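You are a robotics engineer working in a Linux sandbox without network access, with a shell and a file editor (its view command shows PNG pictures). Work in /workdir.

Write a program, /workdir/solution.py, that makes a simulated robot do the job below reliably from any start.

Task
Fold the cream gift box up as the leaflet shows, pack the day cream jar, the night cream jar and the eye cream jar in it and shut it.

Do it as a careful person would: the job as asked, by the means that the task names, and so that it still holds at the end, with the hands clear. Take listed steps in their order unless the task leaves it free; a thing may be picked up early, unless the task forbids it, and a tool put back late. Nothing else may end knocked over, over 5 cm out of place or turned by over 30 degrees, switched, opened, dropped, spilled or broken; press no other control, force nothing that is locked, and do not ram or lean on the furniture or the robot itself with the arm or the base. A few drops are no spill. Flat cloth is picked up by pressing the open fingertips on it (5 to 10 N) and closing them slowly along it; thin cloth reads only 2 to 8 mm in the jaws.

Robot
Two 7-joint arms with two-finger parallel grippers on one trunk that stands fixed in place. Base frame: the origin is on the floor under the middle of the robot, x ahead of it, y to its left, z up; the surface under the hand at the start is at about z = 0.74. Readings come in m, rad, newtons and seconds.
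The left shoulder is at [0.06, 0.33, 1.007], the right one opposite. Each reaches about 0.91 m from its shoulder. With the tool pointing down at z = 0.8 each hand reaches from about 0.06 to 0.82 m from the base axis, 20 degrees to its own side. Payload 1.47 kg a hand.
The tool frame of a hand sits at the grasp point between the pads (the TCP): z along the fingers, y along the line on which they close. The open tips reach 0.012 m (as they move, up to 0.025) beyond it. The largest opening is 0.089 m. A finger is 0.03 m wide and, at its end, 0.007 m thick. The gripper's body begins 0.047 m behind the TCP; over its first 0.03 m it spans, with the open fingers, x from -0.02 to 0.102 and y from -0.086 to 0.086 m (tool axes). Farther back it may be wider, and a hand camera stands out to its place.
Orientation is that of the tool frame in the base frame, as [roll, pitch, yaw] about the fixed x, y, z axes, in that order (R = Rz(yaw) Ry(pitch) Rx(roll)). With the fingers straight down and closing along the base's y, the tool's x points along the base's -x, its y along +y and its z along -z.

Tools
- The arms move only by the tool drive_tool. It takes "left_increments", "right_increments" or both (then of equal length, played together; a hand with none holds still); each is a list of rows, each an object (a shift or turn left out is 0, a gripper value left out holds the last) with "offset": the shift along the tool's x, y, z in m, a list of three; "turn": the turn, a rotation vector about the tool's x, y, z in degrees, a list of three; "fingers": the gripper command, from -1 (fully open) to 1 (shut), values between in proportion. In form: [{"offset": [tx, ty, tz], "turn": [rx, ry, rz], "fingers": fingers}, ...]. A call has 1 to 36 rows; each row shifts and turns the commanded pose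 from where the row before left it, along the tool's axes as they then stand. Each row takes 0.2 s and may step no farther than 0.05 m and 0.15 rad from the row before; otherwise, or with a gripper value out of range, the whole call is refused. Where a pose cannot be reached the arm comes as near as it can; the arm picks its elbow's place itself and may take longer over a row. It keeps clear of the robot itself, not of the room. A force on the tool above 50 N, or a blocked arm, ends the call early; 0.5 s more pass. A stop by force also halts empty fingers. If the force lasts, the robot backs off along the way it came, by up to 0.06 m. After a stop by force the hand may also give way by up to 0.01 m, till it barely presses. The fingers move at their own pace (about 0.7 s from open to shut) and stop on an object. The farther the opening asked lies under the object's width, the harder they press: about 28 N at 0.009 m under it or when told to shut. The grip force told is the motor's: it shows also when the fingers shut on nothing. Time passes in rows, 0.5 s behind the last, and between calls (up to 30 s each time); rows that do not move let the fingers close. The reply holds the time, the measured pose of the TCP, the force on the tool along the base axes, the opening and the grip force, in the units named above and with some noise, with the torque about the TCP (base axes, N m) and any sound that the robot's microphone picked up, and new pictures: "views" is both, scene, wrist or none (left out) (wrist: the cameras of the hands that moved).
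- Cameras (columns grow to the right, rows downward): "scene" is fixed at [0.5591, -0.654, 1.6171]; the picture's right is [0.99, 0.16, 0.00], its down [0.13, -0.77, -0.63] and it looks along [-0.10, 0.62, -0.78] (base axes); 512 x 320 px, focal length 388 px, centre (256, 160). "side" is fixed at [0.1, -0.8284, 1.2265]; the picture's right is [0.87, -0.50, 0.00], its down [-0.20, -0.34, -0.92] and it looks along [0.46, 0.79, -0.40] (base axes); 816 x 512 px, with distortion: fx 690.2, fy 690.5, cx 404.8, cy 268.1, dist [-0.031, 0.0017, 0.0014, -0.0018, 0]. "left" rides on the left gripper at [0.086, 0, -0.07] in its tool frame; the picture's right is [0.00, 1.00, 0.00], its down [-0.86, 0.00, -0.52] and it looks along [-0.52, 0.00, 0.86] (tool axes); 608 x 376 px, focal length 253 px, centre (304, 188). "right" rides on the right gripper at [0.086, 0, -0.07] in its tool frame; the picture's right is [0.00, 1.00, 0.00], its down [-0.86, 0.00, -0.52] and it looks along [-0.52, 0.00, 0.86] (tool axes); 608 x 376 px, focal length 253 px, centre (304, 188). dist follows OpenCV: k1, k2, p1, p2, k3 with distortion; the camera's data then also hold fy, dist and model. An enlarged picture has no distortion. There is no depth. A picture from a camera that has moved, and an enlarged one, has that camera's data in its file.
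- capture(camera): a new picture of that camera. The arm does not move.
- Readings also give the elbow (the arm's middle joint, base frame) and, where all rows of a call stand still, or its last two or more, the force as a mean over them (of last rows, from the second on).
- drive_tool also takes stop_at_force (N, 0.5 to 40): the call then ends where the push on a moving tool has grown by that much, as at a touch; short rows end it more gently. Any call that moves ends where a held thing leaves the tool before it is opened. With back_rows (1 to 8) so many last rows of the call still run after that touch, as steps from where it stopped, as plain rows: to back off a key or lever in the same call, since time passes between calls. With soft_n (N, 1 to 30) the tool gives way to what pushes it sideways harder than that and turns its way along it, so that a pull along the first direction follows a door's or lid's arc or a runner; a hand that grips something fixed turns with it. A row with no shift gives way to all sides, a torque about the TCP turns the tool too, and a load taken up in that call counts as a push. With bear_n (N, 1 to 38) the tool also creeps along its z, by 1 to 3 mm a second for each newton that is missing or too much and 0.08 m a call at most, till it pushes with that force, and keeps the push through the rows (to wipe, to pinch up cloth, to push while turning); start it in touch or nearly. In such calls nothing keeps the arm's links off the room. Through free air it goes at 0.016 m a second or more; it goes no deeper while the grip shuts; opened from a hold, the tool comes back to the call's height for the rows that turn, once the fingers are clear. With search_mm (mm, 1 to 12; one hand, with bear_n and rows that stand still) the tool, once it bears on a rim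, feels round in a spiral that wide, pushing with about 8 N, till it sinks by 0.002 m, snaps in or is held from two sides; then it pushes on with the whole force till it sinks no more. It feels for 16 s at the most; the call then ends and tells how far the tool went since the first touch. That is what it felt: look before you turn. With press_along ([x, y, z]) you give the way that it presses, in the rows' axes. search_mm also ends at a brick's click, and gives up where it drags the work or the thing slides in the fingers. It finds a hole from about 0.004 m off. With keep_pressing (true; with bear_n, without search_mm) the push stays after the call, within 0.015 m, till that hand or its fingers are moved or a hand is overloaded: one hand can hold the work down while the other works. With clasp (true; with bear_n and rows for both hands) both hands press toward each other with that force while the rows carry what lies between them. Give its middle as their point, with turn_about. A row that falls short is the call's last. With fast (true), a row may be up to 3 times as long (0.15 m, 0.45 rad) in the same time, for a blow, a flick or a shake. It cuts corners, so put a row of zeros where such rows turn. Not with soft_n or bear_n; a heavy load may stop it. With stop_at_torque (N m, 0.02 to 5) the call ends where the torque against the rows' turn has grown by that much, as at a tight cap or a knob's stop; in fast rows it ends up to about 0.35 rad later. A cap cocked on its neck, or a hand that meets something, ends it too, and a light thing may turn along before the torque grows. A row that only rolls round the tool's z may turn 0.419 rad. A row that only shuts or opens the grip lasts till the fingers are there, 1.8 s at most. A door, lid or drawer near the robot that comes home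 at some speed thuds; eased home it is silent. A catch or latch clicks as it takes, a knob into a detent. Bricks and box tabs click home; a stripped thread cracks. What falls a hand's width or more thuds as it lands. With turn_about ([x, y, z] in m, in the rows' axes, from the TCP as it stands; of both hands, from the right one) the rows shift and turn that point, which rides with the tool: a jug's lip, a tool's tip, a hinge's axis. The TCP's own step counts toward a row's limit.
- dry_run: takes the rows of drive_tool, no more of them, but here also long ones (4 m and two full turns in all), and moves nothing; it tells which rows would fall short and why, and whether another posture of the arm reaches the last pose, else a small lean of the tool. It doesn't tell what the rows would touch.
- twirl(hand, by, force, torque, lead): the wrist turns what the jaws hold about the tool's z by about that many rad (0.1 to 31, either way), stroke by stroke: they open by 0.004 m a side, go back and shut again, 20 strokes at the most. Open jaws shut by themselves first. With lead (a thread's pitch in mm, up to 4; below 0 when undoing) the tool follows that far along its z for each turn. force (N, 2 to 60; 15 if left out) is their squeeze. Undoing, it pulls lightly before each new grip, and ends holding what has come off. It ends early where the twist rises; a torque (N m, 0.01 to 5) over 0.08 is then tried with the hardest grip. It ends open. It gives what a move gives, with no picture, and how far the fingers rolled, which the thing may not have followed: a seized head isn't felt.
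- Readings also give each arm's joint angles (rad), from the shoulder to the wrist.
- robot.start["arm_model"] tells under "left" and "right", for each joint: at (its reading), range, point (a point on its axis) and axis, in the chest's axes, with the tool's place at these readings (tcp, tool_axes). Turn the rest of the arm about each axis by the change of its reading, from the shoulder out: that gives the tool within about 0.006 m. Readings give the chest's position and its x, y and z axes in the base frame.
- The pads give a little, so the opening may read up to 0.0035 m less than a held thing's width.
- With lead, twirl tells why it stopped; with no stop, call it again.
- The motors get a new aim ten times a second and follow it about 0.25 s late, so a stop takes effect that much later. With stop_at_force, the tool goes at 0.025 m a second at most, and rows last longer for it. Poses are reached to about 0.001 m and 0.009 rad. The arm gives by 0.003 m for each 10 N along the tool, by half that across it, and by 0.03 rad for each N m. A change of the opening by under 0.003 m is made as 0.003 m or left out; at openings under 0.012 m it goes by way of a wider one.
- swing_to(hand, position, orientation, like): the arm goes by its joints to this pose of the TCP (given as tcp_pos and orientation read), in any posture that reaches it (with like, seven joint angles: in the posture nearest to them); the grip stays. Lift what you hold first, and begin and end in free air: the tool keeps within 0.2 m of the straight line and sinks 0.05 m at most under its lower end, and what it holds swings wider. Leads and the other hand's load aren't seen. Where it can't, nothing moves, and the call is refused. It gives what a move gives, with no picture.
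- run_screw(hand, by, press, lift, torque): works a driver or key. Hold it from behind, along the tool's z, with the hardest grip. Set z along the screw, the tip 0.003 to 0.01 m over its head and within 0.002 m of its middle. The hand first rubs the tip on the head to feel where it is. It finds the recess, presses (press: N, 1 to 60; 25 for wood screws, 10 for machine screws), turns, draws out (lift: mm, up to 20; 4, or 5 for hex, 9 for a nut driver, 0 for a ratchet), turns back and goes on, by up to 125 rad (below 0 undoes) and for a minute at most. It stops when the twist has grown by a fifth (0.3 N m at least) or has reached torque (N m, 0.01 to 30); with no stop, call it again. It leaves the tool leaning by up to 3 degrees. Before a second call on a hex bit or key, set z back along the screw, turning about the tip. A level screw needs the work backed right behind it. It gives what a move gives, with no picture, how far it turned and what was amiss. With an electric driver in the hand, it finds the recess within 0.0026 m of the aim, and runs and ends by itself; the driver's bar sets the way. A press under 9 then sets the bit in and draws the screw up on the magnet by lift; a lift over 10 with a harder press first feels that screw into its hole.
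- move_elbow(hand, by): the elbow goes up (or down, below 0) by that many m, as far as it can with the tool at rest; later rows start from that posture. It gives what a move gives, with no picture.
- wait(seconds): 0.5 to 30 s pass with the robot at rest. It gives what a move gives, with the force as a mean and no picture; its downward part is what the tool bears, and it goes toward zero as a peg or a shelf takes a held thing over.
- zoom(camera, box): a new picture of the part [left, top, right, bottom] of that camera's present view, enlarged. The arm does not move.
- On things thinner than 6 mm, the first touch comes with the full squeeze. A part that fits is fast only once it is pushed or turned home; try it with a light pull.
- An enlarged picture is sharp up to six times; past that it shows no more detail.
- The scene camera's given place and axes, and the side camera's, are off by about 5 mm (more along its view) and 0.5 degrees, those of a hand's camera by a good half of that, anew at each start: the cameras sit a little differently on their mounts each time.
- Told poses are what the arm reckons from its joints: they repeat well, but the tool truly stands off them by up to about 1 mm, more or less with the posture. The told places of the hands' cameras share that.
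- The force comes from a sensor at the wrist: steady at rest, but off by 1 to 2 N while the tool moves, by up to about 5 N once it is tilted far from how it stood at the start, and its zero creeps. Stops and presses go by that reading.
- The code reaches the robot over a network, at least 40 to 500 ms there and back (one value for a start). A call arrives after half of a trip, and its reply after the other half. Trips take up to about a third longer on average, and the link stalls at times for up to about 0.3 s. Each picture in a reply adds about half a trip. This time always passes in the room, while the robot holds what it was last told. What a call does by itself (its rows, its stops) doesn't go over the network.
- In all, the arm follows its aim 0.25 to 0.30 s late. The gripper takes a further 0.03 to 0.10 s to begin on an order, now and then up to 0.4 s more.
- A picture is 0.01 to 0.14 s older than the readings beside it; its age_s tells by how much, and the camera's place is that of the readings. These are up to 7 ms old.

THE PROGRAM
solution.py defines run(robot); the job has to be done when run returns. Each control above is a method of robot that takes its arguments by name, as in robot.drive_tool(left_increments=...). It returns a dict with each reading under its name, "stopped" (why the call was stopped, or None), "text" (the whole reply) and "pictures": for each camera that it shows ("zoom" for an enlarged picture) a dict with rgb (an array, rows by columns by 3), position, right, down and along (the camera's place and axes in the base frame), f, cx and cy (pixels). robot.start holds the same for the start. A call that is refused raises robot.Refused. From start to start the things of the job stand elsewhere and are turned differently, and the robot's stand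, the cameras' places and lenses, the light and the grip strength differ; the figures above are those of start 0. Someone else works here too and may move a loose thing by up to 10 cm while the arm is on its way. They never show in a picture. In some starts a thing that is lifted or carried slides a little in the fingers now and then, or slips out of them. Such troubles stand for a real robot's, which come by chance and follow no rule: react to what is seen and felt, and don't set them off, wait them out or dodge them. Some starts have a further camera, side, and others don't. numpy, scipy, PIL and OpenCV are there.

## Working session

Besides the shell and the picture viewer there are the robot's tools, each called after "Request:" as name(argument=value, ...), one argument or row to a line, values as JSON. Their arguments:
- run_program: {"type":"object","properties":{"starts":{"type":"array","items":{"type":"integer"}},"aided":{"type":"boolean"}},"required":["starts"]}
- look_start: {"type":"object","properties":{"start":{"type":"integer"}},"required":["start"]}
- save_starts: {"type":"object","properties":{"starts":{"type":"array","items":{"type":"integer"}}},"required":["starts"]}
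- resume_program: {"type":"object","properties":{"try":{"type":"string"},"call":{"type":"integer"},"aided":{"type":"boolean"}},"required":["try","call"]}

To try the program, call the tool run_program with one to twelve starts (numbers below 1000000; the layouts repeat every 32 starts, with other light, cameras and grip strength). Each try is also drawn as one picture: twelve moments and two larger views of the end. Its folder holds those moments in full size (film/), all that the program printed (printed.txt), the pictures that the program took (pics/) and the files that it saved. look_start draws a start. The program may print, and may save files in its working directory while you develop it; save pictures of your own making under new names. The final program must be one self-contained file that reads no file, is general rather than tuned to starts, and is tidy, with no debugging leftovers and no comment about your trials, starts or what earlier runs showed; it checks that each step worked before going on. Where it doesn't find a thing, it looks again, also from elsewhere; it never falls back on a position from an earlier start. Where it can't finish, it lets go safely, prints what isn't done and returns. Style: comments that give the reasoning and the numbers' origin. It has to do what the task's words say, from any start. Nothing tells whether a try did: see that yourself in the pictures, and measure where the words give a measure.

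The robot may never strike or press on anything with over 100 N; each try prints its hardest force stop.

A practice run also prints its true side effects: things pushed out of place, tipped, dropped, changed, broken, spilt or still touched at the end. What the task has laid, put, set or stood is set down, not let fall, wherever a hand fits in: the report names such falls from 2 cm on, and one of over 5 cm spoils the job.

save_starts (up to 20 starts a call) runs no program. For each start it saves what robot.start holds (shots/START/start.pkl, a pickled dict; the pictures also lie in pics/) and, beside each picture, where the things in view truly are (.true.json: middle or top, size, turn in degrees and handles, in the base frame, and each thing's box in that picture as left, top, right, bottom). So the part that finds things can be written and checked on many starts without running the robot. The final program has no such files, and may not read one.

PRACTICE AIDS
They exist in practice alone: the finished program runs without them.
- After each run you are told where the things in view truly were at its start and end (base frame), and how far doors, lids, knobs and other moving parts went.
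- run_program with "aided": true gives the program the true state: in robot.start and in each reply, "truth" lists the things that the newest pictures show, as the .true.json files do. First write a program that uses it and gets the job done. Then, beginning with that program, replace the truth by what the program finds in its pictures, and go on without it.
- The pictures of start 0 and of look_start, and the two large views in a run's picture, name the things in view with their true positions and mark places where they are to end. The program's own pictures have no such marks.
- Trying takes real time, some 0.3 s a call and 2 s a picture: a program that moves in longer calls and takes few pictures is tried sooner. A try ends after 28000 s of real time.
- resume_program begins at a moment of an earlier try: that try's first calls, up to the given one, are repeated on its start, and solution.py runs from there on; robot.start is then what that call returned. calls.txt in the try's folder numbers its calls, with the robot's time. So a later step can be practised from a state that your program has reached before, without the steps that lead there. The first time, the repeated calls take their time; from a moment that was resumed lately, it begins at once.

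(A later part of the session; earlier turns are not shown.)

Request:
resume_program(
  try="016_start29",
  call=16,
  aided=true,
)

```text
start 29: the program ran to its end; ended at 125 s after 49 calls; force stops 0; side effects: trial box is still touched; picture: runs/022_start29/film.png
truly, at the start (base frame, m): cream gift box middle [0.596, -0.028, 0.741], turned 12.0 degrees; day cream jar middle [0.49, 0.246, 0.752], turned -63.0 degrees; cream gift box inside top [0.596, -0.026, 0.743], turned 12.0 degrees; night cream jar middle [0.597, -0.283, 0.752], turned 97.0 degrees; eye cream jar middle [0.718, -0.28, 0.752], turned -36.0 degrees; cream gift box left front ear middle [0.502, -0.129, 0.741], turned to -0.0 degrees (shut 90.0, open 0.0); cream gift box left lid wing middle [0.464, 0.102, 0.741], turned to 0.0 degrees (shut 90.0, open 0.0); cream gift box inner wall middle [0.622, -0.153, 0.741], turned to 0.0 degrees (shut 90.0, open 0.0); cream gift box lid flap middle [0.551, 0.187, 0.741], turned to 0.0 degrees (shut 90.0, open 0.0); cream gift box wall top middle [0.617, -0.129, 0.741], turned to -0.0 degrees (shut 90.0, open 0.0); cream gift box lid middle [0.565, 0.12, 0.741], turned to -0.0 degrees (shut 90.0, open 0.0); cream gift box left back ear middle [0.47, 0.025, 0.741], turned to 0.0 degrees (shut 90.0, open 0.0); cream gift box front wall middle [0.612, -0.104, 0.741], turned to -0.0 degrees (shut 90.0, open 0.0); cream gift box back wall middle [0.58, 0.049, 0.741], turned to -0.0 degrees (shut 90.0, open 0.0); cream gift box left side middle [0.485, -0.051, 0.741], turned to 0.0 degrees (shut 90.0, open 0.0); cream gift box right lid wing middle [0.665, 0.144, 0.741], turned to 0.0 degrees (shut 90.0, open 0.0)
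truly, at the end (base frame, m): cream gift box middle [0.566, -0.042, 0.741], turned -1.0 degrees; day cream jar middle [0.49, 0.246, 0.752], turned -63.0 degrees; cream gift box inside top [0.566, -0.04, 0.743], turned -1.0 degrees; night cream jar middle [0.597, -0.283, 0.752], turned 97.0 degrees; eye cream jar middle [0.718, -0.28, 0.752], turned -36.0 degrees; cream gift box right side middle [0.657, -0.044, 0.763], turned to 91.9 degrees (shut 90.0, open 0.0); cream gift box right back ear middle [0.671, 0.03, 0.763], turned to -30.2 degrees (shut 90.0, open 0.0); cream gift box left side middle [0.453, -0.04, 0.742], turned to 0.3 degrees (shut 90.0, open 0.0); cream gift box back wall middle [0.568, 0.036, 0.742], turned to 0.2 degrees (shut 90.0, open 0.0); cream gift box right front ear middle [0.669, -0.121, 0.763], turned to -30.2 degrees (shut 90.0, open 0.0); cream gift box left back ear middle [0.455, 0.038, 0.742], turned to 0.6 degrees (shut 90.0, open 0.0); cream gift box front wall middle [0.564, -0.12, 0.742], turned to 0.2 degrees (shut 90.0, open 0.0); cream gift box left front ear middle [0.451, -0.12, 0.742], turned to 0.3 degrees (shut 90.0, open 0.0); cream gift box wall top middle [0.564, -0.145, 0.742], turned to -0.0 degrees (shut 90.0, open 0.0); cream gift box lid middle [0.57, 0.109, 0.742], turned to -0.2 degrees (shut 90.0, open 0.0); cream gift box left lid wing middle [0.467, 0.114, 0.742], turned to 0.0 degrees (shut 90.0, open 0.0)
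truly, parts that move: cream gift box left front ear turns from 90 (shut) to 0 (open) degrees: -0 at the start, -0 to 0.3 on the way, 0.3 at the end; cream gift box left lid wing turns from 90 (shut) to 0 (open) degrees: 0 at the start, 0 to 0 on the way, 0 at the end; cream gift box inner wall turns from 90 (shut) to 0 (open) degrees: 0 at the start, 0 to 0 on the way, -0 at the end; cream gift box lid flap turns from 90 (shut) to 0 (open) degrees: 0 at the start, 0 to 0 on the way, -0 at the end; cream gift box wall top turns from 90 (shut) to 0 (open) degrees: -0 at the start, -0 to -0 on the way, -0 at the end; cream gift box lid turns from 90 (shut) to 0 (open) degrees: -0 at the start, -0.2 to -0 on the way, -0.2 at the end; cream gift box left back ear turns from 90 (shut) to 0 (open) degrees: 0 at the start, 0 to 0.6 on the way, 0.6 at the end; cream gift box front wall turns from 90 (shut) to 0 (open) degrees: -0 at the start, -0 to 0.5 on the way, 0.2 at the end
[3] LOOK   | c=[0.57, -0.039, 0.742] yaw=0.0 tilt=0
[7] hold l: tip[-40.8   7.    5.1] err[ 3.1 -5.6  0.7] F[-3.8 -0.1 25.3] w0
[10] edge l: tip[-40.8   7.    5.1] err[ 3.2 -5.6  0.7] F[-4.2  0.1 25.6] w0 r: tip[103.9   2.    5.5] err[5.1 0.  2.4] F[10.   1.8  0.2] w61
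[11] preload off=0.1 l: tip[-41.3   6.7   5.1] err[ 2.7 -5.9  0.7] F[-4.6 -0.1 25.8] w0 r: tip[102.7   0.8   6.7] err[ 7.8 -1.2  3.7] F[13.4  1.3  0.1] w62
[12] lifted l: tip[-41.4   6.9   5.5] err[ 2.6 -5.7  1.1] F[-4.8  0.2 25.9] w0 r: tip[91.4  0.5 31.8] err[ 6.3 -1.5  5.3] F[ 8.9 -0.9  3.7] w61
[13] lift: sR=43 | c=[0.57, -0.04, 0.741] yaw=0.0 tilt=0
[15] rest: sR=11 | c=[0.57, -0.04, 0.741] yaw=0.0 tilt=0
  TEXT call 16 right hand out of reach, approached as far as the arm can: row 1 (row 1: the arm is stretched; short by 0.003 m and 0.105 rad)
[16] wedge r: tip[128.2   1.7   6.3] err[ 39.2  -0.3 -25.6] F[ 0.8 -0.1  1.9] w30
[17] wedge:  | c=[0.57, -0.04, 0.741] yaw=0.0 tilt=0
[19] over 140 r: tip[111.1  -0.9   7.5] err[ 57.9  -2.9 -16.8] F[22.3  0.2  9. ] w34
[20] over: sR=14 | c=[0.565, -0.042, 0.741] yaw=-1.0 tilt=0
  STOP call 21 stopped in row 5 (right hand): the held thing left the tool; the commanded pose is now the measured one
[22]    rest:  | c=[0.564, -0.042, 0.741] yaw=-1.0 tilt=0
[24] over 150 r: tip[51.7  1.6 23.8] err[ 2.1 -0.4  3.8] F[ 2.7 -0.2  4.7] w30
[25] over: sR=135 feR=-1 | c=[0.565, -0.042, 0.741] yaw=-1.0 tilt=0
[27]    rest: sR=69 beR=-1 | c=[0.565, -0.042, 0.741] yaw=-1.0 tilt=0
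[29] over 160 r: tip[50.7  2.2 22.3] err[4.6 0.2 6.6] F[5.5 0.5 7.9] w30
[30] over: sR=138 feR=-6 beR=-6 | c=[0.565, -0.042, 0.741] yaw=-1.0 tilt=0
[32]    rest: sR=75 feR=-1 beR=-1 | c=[0.565, -0.042, 0.741] yaw=-1.0 tilt=0
[35] over 160 r: tip[50.8  2.2 21.5] err[4.8 0.2 5.8] F[ 3.9 -0.5  8. ] w30
[36] over: sR=140 feR=-12 beR=-12 | c=[0.566, -0.042, 0.741] yaw=-1.0 tilt=0
[38]    rest: sR=84 feR=-1 beR=-1 | c=[0.566, -0.042, 0.741] yaw=-1.0 tilt=0
[40] over 175 r: tip[50.   2.1 20.1] err[ 9.3  0.1 10.8] F[ 8.4  0.4 11.3] w31
[41] over: sR=143 feR=-17 beR=-17 | c=[0.566, -0.042, 0.741] yaw=-1.0 tilt=0
[43]    rest: sR=84 feR=-5 beR=-5 | c=[0.566, -0.042, 0.741] yaw=-1.0 tilt=0
[46] over 175 r: tip[46.7  2.7 15.1] err[6.  0.7 5.8] F[6.6 1.2 7.4] w31
[47] over: sR=156 feR=-62 beR=-62 | c=[0.566, -0.042, 0.741] yaw=-1.0 tilt=0
[49]    rest: sR=92 feR=-30 beR=-30 | c=[0.566, -0.042, 0.741] yaw=-1.0 tilt=0
```

```bash
cd /workdir; ls; ls dev dev/src; cat dev/src/a_head.py dev/src/b_motion.py dev/src/c_box.py
```

```text
__pycache__
dev
pics
runs
shots
solution.py
start0
dev:
b.sh
devlib.py
e1.py
e2.py
e3.py
e4.py
e5.py
e6.py
e7.py
f1.py
f2.py
f3.py
f4.py
lib0.py
mock.py
mont.py
rect.py
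src
steps.py

dev/src:
a_head.py
b_motion.py
c_box.py
import math
from dataclasses import dataclass, replace

import cv2
import numpy as np
from scipy.spatial.transform import Rotation

MM = 0.001
TABLE = 0.740
CARD = 2.9
MID = CARD / 2
WIDEST = 88.8


class Failure(Exception):
    """A step that could not be done."""


def turn_of(rotvec):
    return Rotation.from_rotvec(rotvec).as_matrix()


def rotvec_of(matrix):
    return Rotation.from_matrix(matrix).as_rotvec()


def polar(degrees):
    return np.array([math.cos(math.radians(degrees)), math.sin(math.radians(degrees))])


def wrapped(degrees):
    return (degrees + 180.0) % 360.0 - 180.0


def tip_length(opening):
    """How far the fingertips stand out beyond the TCP (mm); the linkage draws them back as it opens."""
    return float(np.interp(opening, [0, 22, 44, 60, 75, WIDEST], [24.3, 24.7, 23.5, 20.8, 17.0, 12.3]))


@dataclass
class Pose:
    """A hand pointing roughly down.

    tip      the point midway between the fingertips (base frame, m)
    heading  the way to which the hand's camera stands out (degrees from the base's x)
    lean     the way to which the gripper's body leans, times the angle (degrees)
    opening  between the pads (mm)
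    """
    tip: np.ndarray
    heading: float
    lean: np.ndarray
    opening: float

    @property
    def axes(self):
        lean, heading = np.radians(self.lean), math.radians(self.heading)
        return turn_of([-lean[1], lean[0], 0.0]) @ turn_of([0.0, 0.0, heading]) @ np.diag([1.0, -1.0, -1.0])

    @property
    def tcp(self):
        return self.tip - self.axes[:, 2] * tip_length(self.opening) * MM

    def toward(self, other, share):
        return Pose(*(a + (b - a) * share for a, b in zip(vars(self).values(), vars(other).values())))

    def shifted(self, shift):
        return replace(self, tip=self.tip + np.asarray(shift, float) * MM)

    def at_height(self, height):
        return replace(self, tip=np.array([self.tip[0], self.tip[1], TABLE + height * MM]))


class Hand:
    def __init__(self, name, side):
        self.name, self.side = name, side
        self.shoulder = np.array([0.06, 0.33 * side])
        self.aim = None

    def reach(self, pose):
        wrist = pose.tip - pose.axes[:, 2] * 0.27
        return float(np.linalg.norm(wrist[:2] - self.shoulder))


class Arms:
    def __init__(self, robot):
        self.robot = robot
        self.reply = robot.start
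        self.left, self.right = Hand("left", 1), Hand("right", -1)
        self.hands = (self.left, self.right)
        for hand in self.hands:
            hand.aim = self.measured(hand)

    def measured(self, hand):
        axes = Rotation.from_euler("xyz", self.reply[hand.name + "_orientation"]).as_matrix()
        opening = self.opening(hand) if hand.aim is None else hand.aim.opening
        up = -axes[:, 2]
        lean = up[:2] / max(np.linalg.norm(up[:2]), 1e-9) * math.acos(min(up[2], 1.0))
        ahead = turn_of([lean[1], -lean[0], 0.0]) @ axes[:, 0]
        middle = -40.0 * hand.side
        heading = middle + wrapped(math.degrees(math.atan2(ahead[1], ahead[0])) - middle)
        tip = np.array(self.reply[hand.name + "_tcp_pos"]) + axes[:, 2] * tip_length(opening) * MM
        return Pose(tip, heading, np.degrees(lean), opening)

    def opening(self, hand):
        return self.reply[hand.name + "_width"] / MM

    def force(self, hand):
        return np.array(self.reply[hand.name + "_force"], float)

    def trust_readings(self, *hands):
        for hand in hands:
            hand.aim = self.measured(hand)

    @staticmethod
    def _steps(start, way, step, turn):
        poses = []
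        for goal in way:
            swing = abs(goal.heading - start.heading) + np.linalg.norm(goal.lean - start.lean)
            shift = max(np.linalg.norm(goal.tip - start.tip), np.linalg.norm(goal.tcp - start.tcp)) / MM
            count = max(1, math.ceil(shift / step - 1e-6), math.ceil(swing / turn - 1e-6))
            poses += [start.toward(goal, (i + 1) / count) for i in range(count)]
            start = goal
        return poses

    @staticmethod
    def _rows(hand, poses):
        rows = []
        for pose in poses:
            axes = hand.aim.axes
            rows.append({"offset": (axes.T @ (pose.tcp - hand.aim.tcp)).tolist(),
                         "turn": np.degrees(rotvec_of(axes.T @ pose.axes)).tolist()})
            if abs(pose.opening - hand.aim.opening) > 1e-6:
                rows[-1]["fingers"] = float(np.clip(1 - 2 * pose.opening / WIDEST, -1, 1))
            hand.aim = pose
        return rows

    def move(self, ways, step=40.0, turn=8.0, **options):
        """Drive each hand through its poses, by at most `step` mm and `turn` degrees a row."""
        plans = {hand: self._steps(hand.aim, way, step, turn) for hand, way in ways.items()}
        count = max(map(len, plans.values()))
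        for first in range(0, count, 36):
            rows = {hand.name + "_increments": self._rows(hand, [plan[min(i, len(plan) - 1)]
                                                                 for i in range(first, min(first + 36, count))])
                    for hand, plan in plans.items()}
            self.reply = self.robot.drive_tool(**rows, **options)
            if self.reply["stopped"]:
                self.trust_readings(*plans)
                return self.reply["stopped"]
        return None

    def go(self, hand, *way, **options):
        return self.move({hand: way}, **options)

    def wait(self, seconds):
        self.reply = self.robot.wait(seconds=seconds)


class Station:
    """The box's own frame, in mm from the middle of its base on the table.

    v runs toward the lid and u across, away from the robot. The blank is symmetric in u, so the
    same moves serve, mirrored, with the lid to the left (side +1) or to the right (side -1).
    """

    def __init__(self, centre, lid_angle, side):
        self.centre, self.lid_angle, self.side = np.array(centre[:2], float), lid_angle, side
        self.u_angle = wrapped(lid_angle - 90.0 * side)
        self.plane = np.column_stack([polar(self.u_angle), polar(lid_angle)])

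    def point(self, u, v, z=0.0):
        return np.array([*(self.centre + self.plane @ [u, v] * MM), TABLE + z * MM])

    def local(self, point):
        return np.array([*(self.plane.T @ (point[:2] - self.centre)), point[2] - TABLE]) / MM

    def pose(self, at, heading=0.0, lean=(0.0, 0.0), opening=0.0, pad=None):
        """The pose with the fingertips at `at`, or the lower edge of the pad that lies to the way `pad`."""
        pose = Pose(self.point(*at), self.u_angle + self.side * heading, self.plane @ lean, opening)
        if pad is not None:
            across = pose.axes[:, 1]
            pose.tip -= across * np.sign(across[:2] @ self.plane @ pad) * opening / 2 * MM
        return pose


def _mirrored(half):
    return half + [(-u, v) for u, v in reversed(half)]


def _cut_pattern():
    """name -> (parent, a point of the crease, the way outward, outline), measured on the flat blank (mm)."""
    panels = {
        "base": (None, None, None, _mirrored([(91.5, -56.5), (91.5, 56.5)])),
        "front": ("base", (0, -56.5), (0, -1), _mirrored([(92, -99.6), (92, -56.5)])),
        "rim": ("front", (0, -99.6), (0, -1), _mirrored([(92, -106.5), (92, -99.6)])),
        "inner": ("rim", (0, -106.5), (0, -1),
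                  _mirrored([(32.5, -146), (34, -149), (65.5, -149), (67, -146), (85, -146), (88, -106.5)])),
        "back": ("base", (0, 56.5), (0, 1), _mirrored([(91.5, 56.5), (91.5, 99.6)])),
        "lid": ("back", (0, 99.6), (0, 1), _mirrored([(87, 99.6), (87, 202.7)])),
        "flap": ("lid", (0, 202.7), (0, 1), _mirrored([(82, 202.7), (70, 237)])),
    }
    halves = {
        "side": ("base", (91.5, 0), (1, 0), [(91.5, -53.2), (134.7, -53.2), (134.7, 53.2), (91.5, 53.2)]),
        "front ear": ("side", (0, -53.2), (0, -1), [(95, -53.2), (95, -108), (123, -108), (133, -89), (133, -53.2)]),
        "back ear": ("side", (0, 53.2), (0, 1), [(95, 53.2), (133, 53.2), (133, 84), (123, 103.4), (95, 103.4)]),
        "wing": ("lid", (87, 0), (1, 0), [(87, 106), (92.5, 107), (98, 110), (106, 118), (114, 130), (121, 144),
                                          (121, 182), (87, 195)]),
    }
    for end, sign in END.items():
        for name, (parent, crease, way, outline) in halves.items():
            panels[f"{end} {name}"] = (f"{end} side" if parent == "side" else parent, (sign * crease[0], crease[1]),
                                       (sign * way[0], way[1]), [(sign * u, v) for u, v in outline][::sign])
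    return panels


END = {"far": 1, "near": -1}
PANELS = _cut_pattern()


def _crease_turn(name, degrees):
    _, crease, way, _ = PANELS[name]
    matrix, pivot = np.eye(4), np.array([*crease, MID])
    matrix[:3, :3] = turn_of(np.array([way[1], -way[0], 0.0]) * math.radians(degrees))
    matrix[:3, 3] = pivot - matrix[:3, :3] @ pivot
    return matrix


def folded(angles):
    """name -> the 4x4 map from the flat blank to the folded box. "tilt" rears the tray up about the back crease."""
    maps = {"base": _crease_turn("back", -angles.get("tilt", 0.0))}
    for name, (parent, *_) in PANELS.items():
        if parent:
            maps[name] = maps[parent] @ _crease_turn(name, angles.get(name, 0.0))
    return maps
```

```bash
cd /workdir/dev; cat devlib.py steps.py f2.py f3.py f4.py b.sh; cat mock.py
```

```text
# ---------------- dev only
import pickle, time
np.set_printoptions(precision=1, suppress=True, linewidth=200)
PIV={'back wall':(0,56.6),'front wall':(0,-56.6),'left side':(-91.5,0),'right side':(91.5,0)}
class Spy:
    def __init__(s, robot):
        s.r=robot; s.start=robot.start; s.Refused=robot.Refused; s.truth={}; s.n=0; s.note(robot.start); s.pics=0
    def note(s, rep):
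        T={t['name'].replace('cream gift box ',''):t for t in rep.get('truth',[]) or []}
        if T: s.fresh=T; s.truth.update(T)
        if rep.get('stopped'): print('  STOP call',s.n,rep['stopped'])
        for l in rep.get('text','').split('\n'):
            if any(k in l.lower() for k in('sound','click','short','heard','thud','note','could not')): print('  TEXT call',s.n,l[:300])
        return rep
    def __getattr__(s,k):
        def f(**kw):
            s.n+=1
            return s.note(getattr(s.r,k)(**kw))
        return f
    def station(s, side=None):
        t=s.truth['cream gift box']; A=[(0,0)];B=[t['centre'][:2]]
        for k,v in PIV.items():
            if k in s.fresh: A.append(v);B.append(s.fresh[k]['pivot'][:2])
        A=np.array(A)/1000;B=np.array(B); a=A-A.mean(0);c=B-B.mean(0)
        th=math.atan2((a[:,0]*c[:,1]-a[:,1]*c[:,0]).sum(),(a*c).sum()) if len(A)>3 else math.radians(t['yaw'])
        R=np.array([[math.cos(th),-math.sin(th)],[math.sin(th),math.cos(th)]])
        lid=wrapped(math.degrees(th)+90)
        return Station(B.mean(0)-R@A.mean(0),lid,side or (1 if lid>0 else -1))
    def chg(s,k):
        v=s.fresh[k]['now']; d=s.__dict__.setdefault('old',{}); c=abs(v-d.get(k,0))>0.9
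        if c: d[k]=v
        return c
    def ang(s):
        o=['right side','left side','right front ear','left front ear','right back ear','left back ear','front wall','wall top','inner wall','back wall','lid','right lid wing','left lid wing','lid flap']
        ab=['sR','sL','feR','feL','beR','beL','fw','wt','iw','bw','lid','wR','wL','fl']
        t=s.truth['cream gift box']
        return ' '.join(f"{a}={s.fresh[k]['now']:.0f}" for a,k in zip(ab,o) if k in s.fresh and s.chg(k))+f" | c={t['centre']} yaw={t['yaw']} tilt={t['tilt']}"
def show(arms,st,tag,*hands):
    out=f'[{arms.robot.n}] {tag}'
    for h in hands:
        m=arms.measured(h); F=arms.force(h); j=arms.reply[h.name+'_joint angles']
        out+=f" {h.name[0]}: tip{st.local(m.tip)} err{st.local(m.tip)-st.local(h.aim.tip)} F{np.r_[st.plane.T@F[:2],F[2]]} w{arms.opening(h):.0f}"
    print(out)
def peek(arms,tag,cam='scene'):
    arms.robot.capture(camera=cam); print(f'[{arms.robot.n}] {tag}:',arms.robot.ang())
def nominal(arms,**a):
    r=arms.robot.r
    if ismock(arms): r.angles.update({k.replace('_',' '):v for k,v in a.items()})
def ismock(arms): return type(arms.robot.r).__name__=='Mock'
_show,_peek=show,peek
def show(arms,*a):
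    if not ismock(arms): _show(arms,*a)
    else: print(arms.robot.n,a[1])
def peek(arms,tag,cam=None):
    if not ismock(arms): _peek(arms,tag,cam or ('side' if 'side' in arms.robot.start['pictures'] else 'scene'))
    else: arms.robot.capture(camera='x')
class Job:
    def __init__(self, robot):
        self.arms = Arms(robot)
        self.box = robot.station()
        self.L, self.F = (self.arms.left, self.arms.right)[::self.box.side]

    def look(self, tag=''):
        arms, box = self.arms, self.box
        goals = {self.L: box.pose((30, 170, 215), 0, opening=WIDEST), self.F: box.pose((30, -130, 215), 0, opening=WIDEST)}
        arms.move({h: [self.in_lane(h, h.aim)] for h in goals})
        arms.move({h: [goals[h]] for h in goals}, views='both')
        arms.trust_readings(*goals)
        if not ismock(arms):
            if 'side' in arms.robot.start['pictures']: arms.robot.capture(camera='side')
            T = dict(arms.robot.truth)
            arms.robot.fresh = {k: v for k, v in T.items()}
            print(f'[{arms.robot.n}] LOOK', tag, arms.robot.ang())
        self.box = arms.robot.station(box.side)

    def in_lane(self, hand, pose):
        tip = pose.tip.copy()
        tip[1] = hand.side * max(hand.side * tip[1], hand.side * self.box.centre[1] + 0.13)
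        tip[2] = max(tip[2], TABLE + 0.13)
        return replace(pose, tip=tip)

    def hover(self, goals, z=110):
        self.arms.move({h: [self.in_lane(h, p)] for h, p in goals.items()})
        self.arms.move({h: [p.at_height(z)] for h, p in goals.items()})

    def hold(self, hand, pose, newtons=22, against=(0, 0)):
        arms = self.arms
        arms.go(hand, pose.shifted([0, 0, 12]), pose.shifted([0, 0, 6]), pose.shifted([0, 0, 1.5]))
        down = (pose.axes.T @ [0, 0, -1]).tolist()
        home = hand.shoulder - pose.tip[:2]
        pull = np.array([*(home / np.linalg.norm(home) * 0.3 * newtons + against), 0.0])
        arms.go(hand, *[hand.aim.shifted(pull * share) for share in (0, 0, .2, .4, .6, .8, 1, 1, 1, 1)], bear_n=newtons, press_along=down, keep_pressing=True)

    def release(self, hand, z=110):
        arms = self.arms
        arms.go(hand, hand.aim.shifted([0, 0, 16]), step=4)
        arms.trust_readings(hand)
        arms.go(hand, hand.aim.at_height(z))

    def touch_table(self, hand, pose):
        """Set a pad down; returns how far above its aim the table really is (mm)."""
        arms = self.arms
        arms.go(hand, pose.shifted([0, 0, 14]), pose.shifted([0, 0, 7]), pose.shifted([0, 0, 3]))
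        arms.trust_readings(hand)
        arms.go(hand, pose.shifted([0, 0, -1]), step=2)
        return (arms.measured(hand).tip[2] - pose.tip[2]) / MM if not ismock(arms) else 0.5

    def lift(self, worker, holder, hp, pad, length, preload, top=50):
        """pad(r, z): pose with the pad r mm outward of the crease. Returns how far out the crease really is."""
        arms, box = self.arms, self.box
        self.hover({holder: hp, worker: pad(length + 7, 0)})
        out = pad(1, 0).tip - pad(0, 0).tip
        self.hold(holder, hp, 25, out[:2] / MM * 4); show(arms, box, 'hold', holder)
        z0 = self.touch_table(worker, pad(length + 7, 0)) - 0.4
        arms.go(worker, pad(length, z0), pad(length - 6, z0), step=4); show(arms, box, 'edge', holder, worker)
        off = (arms.measured(worker).tip - pad(length, 0).tip) @ out / (out @ out) + 1.0
        if ismock(arms): off = 0
        r = length - preload
        arms.go(worker, pad(off + r, z0), step=3); show(arms, box, f'preload off={off:.1f}', holder, worker)
        arms.go(worker, *[pad(off + r * polar(a)[0], z0 + r * polar(a)[1]) for a in np.arange(5, top + 1, 5)]); show(arms, box, 'lifted', holder, worker)
        return off

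    def fold_side(self, end):
        arms, box, s = self.arms, self.box, END[end]
        hp = box.pose((-42 * s, 8, CARD), 0 if s < 0 else -180, (-8 * s, 25), 0)
        pad = lambda r, z, k=0: box.pose((s * (91.5 + r), 2, z), 90, ((5 + 13 * k) * s, -10 * k), 60, (s, 0))
        off = self.lift(self.F, self.L, hp, pad, 43.2, 10)
        def arc(a, r=30):
            c, n = polar(a)
            return pad(off + r * c + MID * n, MID + r * n - MID * c, np.interp(a, [80, 140], [0, 1]))
        arms.go(self.F, pad(off + 12, 28), *[arc(a) for a in np.arange(85, 152, 6)], step=5); show(arms, box, 'over', self.L, self.F); peek(arms, 'over')
        arms.wait(15)
        arms.go(self.F, *[arc(a) for a in np.arange(135, 60, -10)], pad(24, 28), pad(24, 110), step=15)
        self.release(self.L); nominal(arms, **{end + '_side': 80})

    def fold_ears(self, which):
        arms, box = self.arms, self.box
        k = -1 if which == 'front' else 1
        worker, holder = (self.F, self.L)[::-k]
        hp = box.pose((0, -35 * k, CARD), 0, (0, -33 * k), 0)
        for end, s in END.items():
            def peg(a, r=33):
                c, n = polar(a)
                along, normal = np.array([-s * n, k * c]), np.array([s * c, k * n])
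                clear = 15 * abs(c) + 8 * abs(n) + MID
                u, v = np.array([s * 93, k * 53.2]) + r * along + clear * normal
                return box.pose((u, v, 6), 0, (0, 12 * k), 0)
            start = peg(-20)
            if s > 0:
                self.hover({holder: hp, worker: start}); self.hold(holder, hp, 15); show(arms, box, 'hold', holder)
            else:
                arms.go(worker, self.in_lane(worker, worker.aim), self.in_lane(worker, start), start.at_height(110))
            arms.go(worker, start.at_height(20), start)
            arms.go(worker, *[peg(a) for a in np.arange(-10, 171, 10)]); show(arms, box, 'ear', holder, worker); peek(arms, 'ear')
            arms.go(worker, *[peg(a) for a in np.arange(150, 60, -15)], peg(65).at_height(110)); nominal(arms, **{f'{end}_{which}_ear': 85})
        self.release(holder)

    def fold_front(self):
        arms, box, F, L = self.arms, self.box, self.F, self.L
        hp = box.pose((0, 34, CARD), 0, (0, 35), 0)
        pad = lambda r, z: box.pose((0, -56.5 - r, z), 0, (0, -5), 60, (0, -1))
        off = self.lift(F, L, hp, pad, 89.5, 11, 10)
        arms.go(F, *[pad(*(np.interp(a, [10, 20, 40], [78.5, 77, 72]) * polar(a) + [off, 0])) for a in range(14, 42, 3)], step=8); show(arms, box, 'mid', F); peek(arms, 'mid')
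        wedge = lambda r, z: box.pose((0, -56.5 - off - r, max(z, 5.5)), 0, (0, -38), 44, (0, -1))
        arms.go(F, pad(off + 80, 40), pad(off + 108, 35), wedge(108, 25), wedge(104, 0), step=12); peek(arms, 'rest')
        arms.go(F, *[wedge(*(85 * polar(a) - 13 * polar(52))) for a in range(10, 51, 5)],
                *[wedge(*(np.interp(a, [55, 75], [70, 60]) * polar(a))) for a in range(55, 101, 5)], step=8); show(arms, box, 'upright', F); peek(arms, 'upright')
        arms.go(F, wedge(20, 58), wedge(70, 55), wedge(85, 100), step=20); peek(arms, 'free'); nominal(arms, front=45)
        if not ismock(arms) and arms.robot.truth['front wall']['now'] < 20: raise SystemExit
        def lead(y, z, lean=25.0, opening=35.0):
            return box.pose((0, -56.5 - off + y, z), 0, (0, -lean), opening, (0, 1))
        arms.go(F, lead(-90, 110), lead(-90, 52))
        arms.go(F, lead(-60, 54), lead(-30, 60), lead(-15, 61), step=7); show(arms, box, 'raised', F); peek(arms, 'raised'); nominal(arms, front=90, rim=90, inner=90)
        def roll(phi, press=0):
            rim = min(0.9 * phi, 92)
            lean = np.interp(phi, [90, 145], [25, 0])
            crease = np.array([0, 43.1 + MID]) + 6.9 * polar(90 - rim)
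            along, normal = polar(90 - phi), polar(180 - phi)
            corners = np.array([[0, 0], 6.3 * polar(lean), 13.5 * polar(lean) + 8.5 * polar(90 + lean)])
            y, z = crease + np.interp(phi, [20, 70, 90, 145], [17, 8, 8, 31]) * along + (MID - press - (corners @ normal).min()) * normal
            return lead(y - np.interp(phi, [20, 50, 90], [6, 6, 0]), z, lean, 35 if phi < 90 else np.interp(phi, [90, 120, 150], [35, 30, 25]))
        for a, b, p0, p1 in ((20, 50, 0, 2), (55, 70, 2, 5), (75, 90, 5, 8), (95, 120, 7, 3), (125, 150, 3, 1)):
            for _ in range(3):
                if not arms.go(F, *[roll(phi, np.interp(phi, [a, b], [p0, p1])) for phi in range(a, b + 1, 5)]): break
            show(arms, box, f'roll {b}', F); peek(arms, 'roll')
        z = box.local(arms.measured(F).tip)[2]
        for w in (20, 15, 0):
            pinch = box.pose((0, -56.5 - off - MID + max(w, 10) / 2, z + 1), 0, (0, 0), w)
            arms.go(F, pinch, pinch, pinch, pinch); show(arms, box, 'pinch', F); peek(arms, 'pinch')
        if not ismock(arms): arms.robot.capture(camera=F.name); arms.robot.capture(camera=L.name)
        arms.go(F, pinch.shifted([0, 0, -4]), step=1); show(arms, box, 'down', F); peek(arms, 'down')
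        arms.go(F, replace(pinch, opening=40)); peek(arms, 'opened')
        arms.go(F, replace(pinch, opening=40).at_height(110)); nominal(arms, rim=90, inner=90, far_side=90, near_side=90)
        self.release(L)
def unwind(arms):
    for h in arms.hands:
        p=Pose(np.array([0.56,0.2*h.side,1.0]),0.0,np.zeros(2),WIDEST)
        if ismock(arms): arms.go(h,p); continue
        arms.reply=arms.robot.swing_to(hand=h.name,position=p.tcp.tolist(),orientation=Rotation.from_matrix(p.axes).as_euler('xyz').tolist(),like=[0.25,0.15,0,1.9,0,1.7,0.25])
        arms.trust_readings(h); print(arms.reply['time_s'],arms.reply[h.name+'_joint angles'],arms.reply[h.name+'_elbow'].__repr__())
def clasp(job,goal):
    arms,st,L,F=job.arms,job.box,job.L,job.F
    def ends(st,gap,z):
        return {L:[st.pose((0,237+gap,z),0,(0,5),60,(0,1))],F:[st.pose((0,-146-gap,z),0,(0,-5),60,(0,-1))]}
    arms.move(ends(st,8,100))
    z={h:job.touch_table(h,ends(st,8,0)[h][0]) for h in (L,F)}
    def ends2(st,gap): return {h:ends(st,gap,z[h]-0.1)[h] for h in(L,F)}
    arms.move(ends2(st,-2.5),step=2); show(arms,st,'clasp',L,F)
    W=[ends2(Station(st.centre+(goal.centre-st.centre)*t,st.lid_angle+(goal.lid_angle-st.lid_angle)*t,st.side),-2.5) for t in np.linspace(0,1,15)[1:]]
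    arms.move({h:[w[h][0] for w in W] for h in(L,F)}); show(arms,goal,'moved',L,F)
    arms.move(ends2(goal,5),step=4); arms.move(ends(goal,5,100)); job.box=goal
def run(robot):
    job=Job(Spy(robot)); unwind(job.arms); job.look(); show(job.arms,job.box,'look',job.L,job.F)
    clasp(job,Station((0.57,-0.04*job.box.side),90*job.box.side,job.box.side)); job.look()
    for e in END: job.fold_side(e); job.look(e)
    for w in('front','back'): job.fold_ears(w); job.look(w)
def run(robot):
    robot=Spy(robot); robot.capture(camera='side'); job=Job(robot); job.look()
    nominal(job.arms,far_side=77,near_side=77,far_front_ear=88,near_front_ear=88,far_back_ear=88,near_back_ear=88)
    job.fold_front(); job.look('front')
def run(robot):
    robot=Spy(robot); robot.capture(camera='side'); job=Job(robot); job.look()
    arms, box, s, self = job.arms, job.box, 1, job
    hp = box.pose((-42 * s, 8, CARD), 0 if s < 0 else -180, (-8 * s, 25), 0)
    pad = lambda r, z, w=60: box.pose((s * (91.5 + r), 2, z), 90, (5 * s, 0), w, (s, 0))
    off = self.lift(self.F, self.L, hp, pad, 43.2, 10, 45); peek(arms,'lift')
    arms.go(self.F, pad(off+45,24), pad(off+52,20,30), pad(off+52,4,30), step=10); peek(arms,'rest')
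    def arc(a, r=32):
        c, n = polar(a)
        return pad(off + r * c + MID * n, MID + r * n - MID * c, 30)
    arms.go(self.F, *[box.pose((s*(91.5+off+r),2,z),90,(l*s,0),30,(s,0)) for r,z,l in ((50,4,30),(36,4,30),(30,10,30),(22,20,25),(12,28,15))],step=4); show(arms, box, 'wedge', self.F); peek(arms,'wedge')
    for top,hold in ((140,0),(150,0),(160,0),(160,15),(175,0),(175,15)):
        way=[arc(a) for a in np.arange(85, 136, 10)]
        n=np.array([*(box.plane@[s*polar(50)[0],0]),polar(50)[1]])
        arms.go(self.F, *way, step=6); arms.go(self.F, arc(135).shifted(-n*32*math.radians(top-135)), step=3)
        if hold: arms.wait(hold)
        show(arms, box, f'over {top}', self.F); peek(arms, 'over')
        arms.go(self.F, *way[::-1], pad(off+18,28,30), step=15); peek(arms,'   rest')
#!/bin/bash
# usage: b.sh script.py  -> builds dev solution
cd /workdir/dev; cat src/*.py devlib.py "$@" > ../solution.py; python3 -m py_compile ../solution.py
"""Kinematic mock: runs ../solution.py (dev build) and prints clearances."""
import numpy as np, sys, math, itertools, runpy
from scipy.spatial.transform import Rotation as Rot
def tl(w): return float(np.interp(w,[0,22,44,60,75,88.8],[24.3,24.7,23.5,20.8,17.0,12.3]))
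def boxes(w):
    t=tl(w); B={}
    for s in(1,-1):
        def Y(a,b): return sorted((s*a,s*b))
        B[f'plate{s}']=((-15,15),Y(w/2,w/2+6.3),(t-40,t))
        B[f'rib{s}']=((-7.5,7.5),Y(w/2,w/2+13.5),(t-40,t-8.5))
        B[f'carrier{s}']=((-10,10),Y(w/2+3,w/2+22),(t-54,t-38))
        B[f'carrier2{s}']=((-10,10),Y(w/2+10,w/2+33),(t-68,t-52))
        B[f'knuckle{s}']=((-14,14),Y(20,max(51,w/2+42)),(-95,t-68))
    B['body']=((-25,36),(-51,51),(-110,-46)); B['top']=((-38,38),(-38,38),(-150,-110))
    B['cam']=((70,102),(-16,16),(-86,-54)); B['brack']=((30,75),(-6,6),(-108,-78)); B['block']=((-53,-32),(-15,15),(-113,-75))
    B['wrist']=((-42,42),(-42,42),(-290,-150))
    return {k:np.array(v,float) for k,v in B.items()}
def edgepts(b,d=7):
    P=[]
    for ax in range(3):
        o=[i for i in range(3) if i!=ax]; n=max(2,int((b[ax,1]-b[ax,0])/d)+1)
        for i,j in itertools.product((0,1),(0,1)):
            q=np.zeros((n,3)); q[:,ax]=np.linspace(*b[ax],n); q[:,o[0]]=b[o[0],i]; q[:,o[1]]=b[o[1],j]; P.append(q)
    return np.vstack(P)
def sdf(P,b):
    q=np.abs(P-b.mean(1))-(b[:,1]-b[:,0])/2
def handdist(A,B):
    best=(1e9,)
    for (pa,Ra,wa),(pb,Rb,wb),flip in((A,B,0),(B,A,1)):
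        ba=boxes(wa); names=[];P=[]
        for k,b in ba.items(): e=edgepts(b,12); P.append(e); names+=[k]*len(e)
        P=((np.vstack(P)@Ra.T+pa*1000)-pb*1000)@Rb
        for k,b in boxes(wb).items():
            d=sdf(P,b); i=d.argmin()
            if d[i]<best[0]: best=(d[i],)+((names[i],k) if not flip else (k,names[i]))
    return best
class Refused(Exception): pass
class Mock:
    Refused=Refused
    def __init__(s,G,centre=(0.55,0.0),yaw=0):
        s.G=G; s.n=0; s.t=0; s.centre=centre; s.yaw=yaw; s.angles={}; s.verbose=False
        s.H={h:[np.array([0.42,0.18*k,1.05]),np.diag([-1.,1,-1]),88.8] for h,k in(('left',1),('right',-1))}
        s.start=s.rep()
    def rep(s):
        r={'stopped':None,'text':'','pictures':{},'time_s':s.t}
        for h,(p,R,w) in s.H.items():
            r[h+'_tcp_pos']=p.copy(); r[h+'_orientation']=Rot.from_matrix(R).as_euler('xyz'); r[h+'_width']=w/1000; r[h+'_force']=[0,0,0]; r[h+'_joint angles']=[0]*7
        r['truth']=[{'name':'cream gift box','centre':[*s.centre,0.741],'yaw':s.yaw,'tilt':0}]
        return r
    def card(s):
        import cv2
        G=s.G; st=G['Station'](s.centre,G['wrapped'](s.yaw+90),1 if G['wrapped'](s.yaw+90)>0 else -1); M=G['folded'](s.angles); P=[];N=[]
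        for k,(_,_,_,o) in G['PANELS'].items():
            o=np.array(o,float)
            for a,b in zip(o,np.roll(o,-1,0)):
                for t in np.linspace(0,1,int(np.linalg.norm(b-a)/5)+2):
                    q=M[k]@np.r_[a+(b-a)*t,1.45,1]; P.append(st.point(*q[:3])*1000); N.append(k)
        return np.array(P),N
    def drive_tool(s,left_increments=None,right_increments=None,**kw):
        s.n+=1; rows={'left':left_increments,'right':right_increments}; n=len(left_increments or right_increments); assert n<=36
        best=(1e9,); low=(1e9,); cb=(1e9,); reach=0; CP,CN=s.card()
        for i in range(n):
            for h,rs in rows.items():
                if not rs: continue
                r=rs[i]; p,R,w=s.H[h]; tn=np.radians(r['turn'])
                assert np.linalg.norm(r['offset'])<=0.05 and np.linalg.norm(tn)<=0.15,(s.n,r)
                s.H[h]=p,R,w=[p+R@r['offset'],R@Rot.from_rotvec(tn).as_matrix(),(1-r['fingers'])*44.4 if 'fingers' in r else w]
                reach=max(reach,np.linalg.norm((p-R[:,2]*.247)[:2]-[0.06,0.33 if h=='left' else -0.33]))
                for k,b in boxes(w).items():
                    if k[:3] in('pla','rib'): continue
                    z=(np.array(list(itertools.product(*b)))@R.T)[:,2].min()+p[2]*1000-740
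                    low=min(low,(z,h,k))
                    d=sdf((CP-p*1000)@R,b); j=d.argmin(); cb=min(cb,(d[j]-1.5,h,k,CN[j]))
            best=min(best,handdist(s.H['left'],s.H['right']))
        s.t+=0.2*n+0.8
        if s.verbose or best[0]<25 or low[0]<15 or cb[0]<8 or reach>0.69:
            f=lambda t:f'{t[0]:.0f} '+'/'.join(t[1:])
            print(f'   call {s.n} rows {n}: hands {f(best)} | table {f(low)} | card {f(cb)} | reach {reach:.3f}')
        return s.rep()
    def wait(s,seconds): s.n+=1; s.t+=seconds; return s.rep()
    def capture(s,camera): s.n+=1; return s.rep()
    def zoom(s,**k): s.n+=1; return s.rep()
if __name__=='__main__':
    G=runpy.run_path('/workdir/solution.py'); m=Mock(G,yaw=float(sys.argv[1]) if len(sys.argv)>1 else 0); G['run'](m); print('time',m.t)
```

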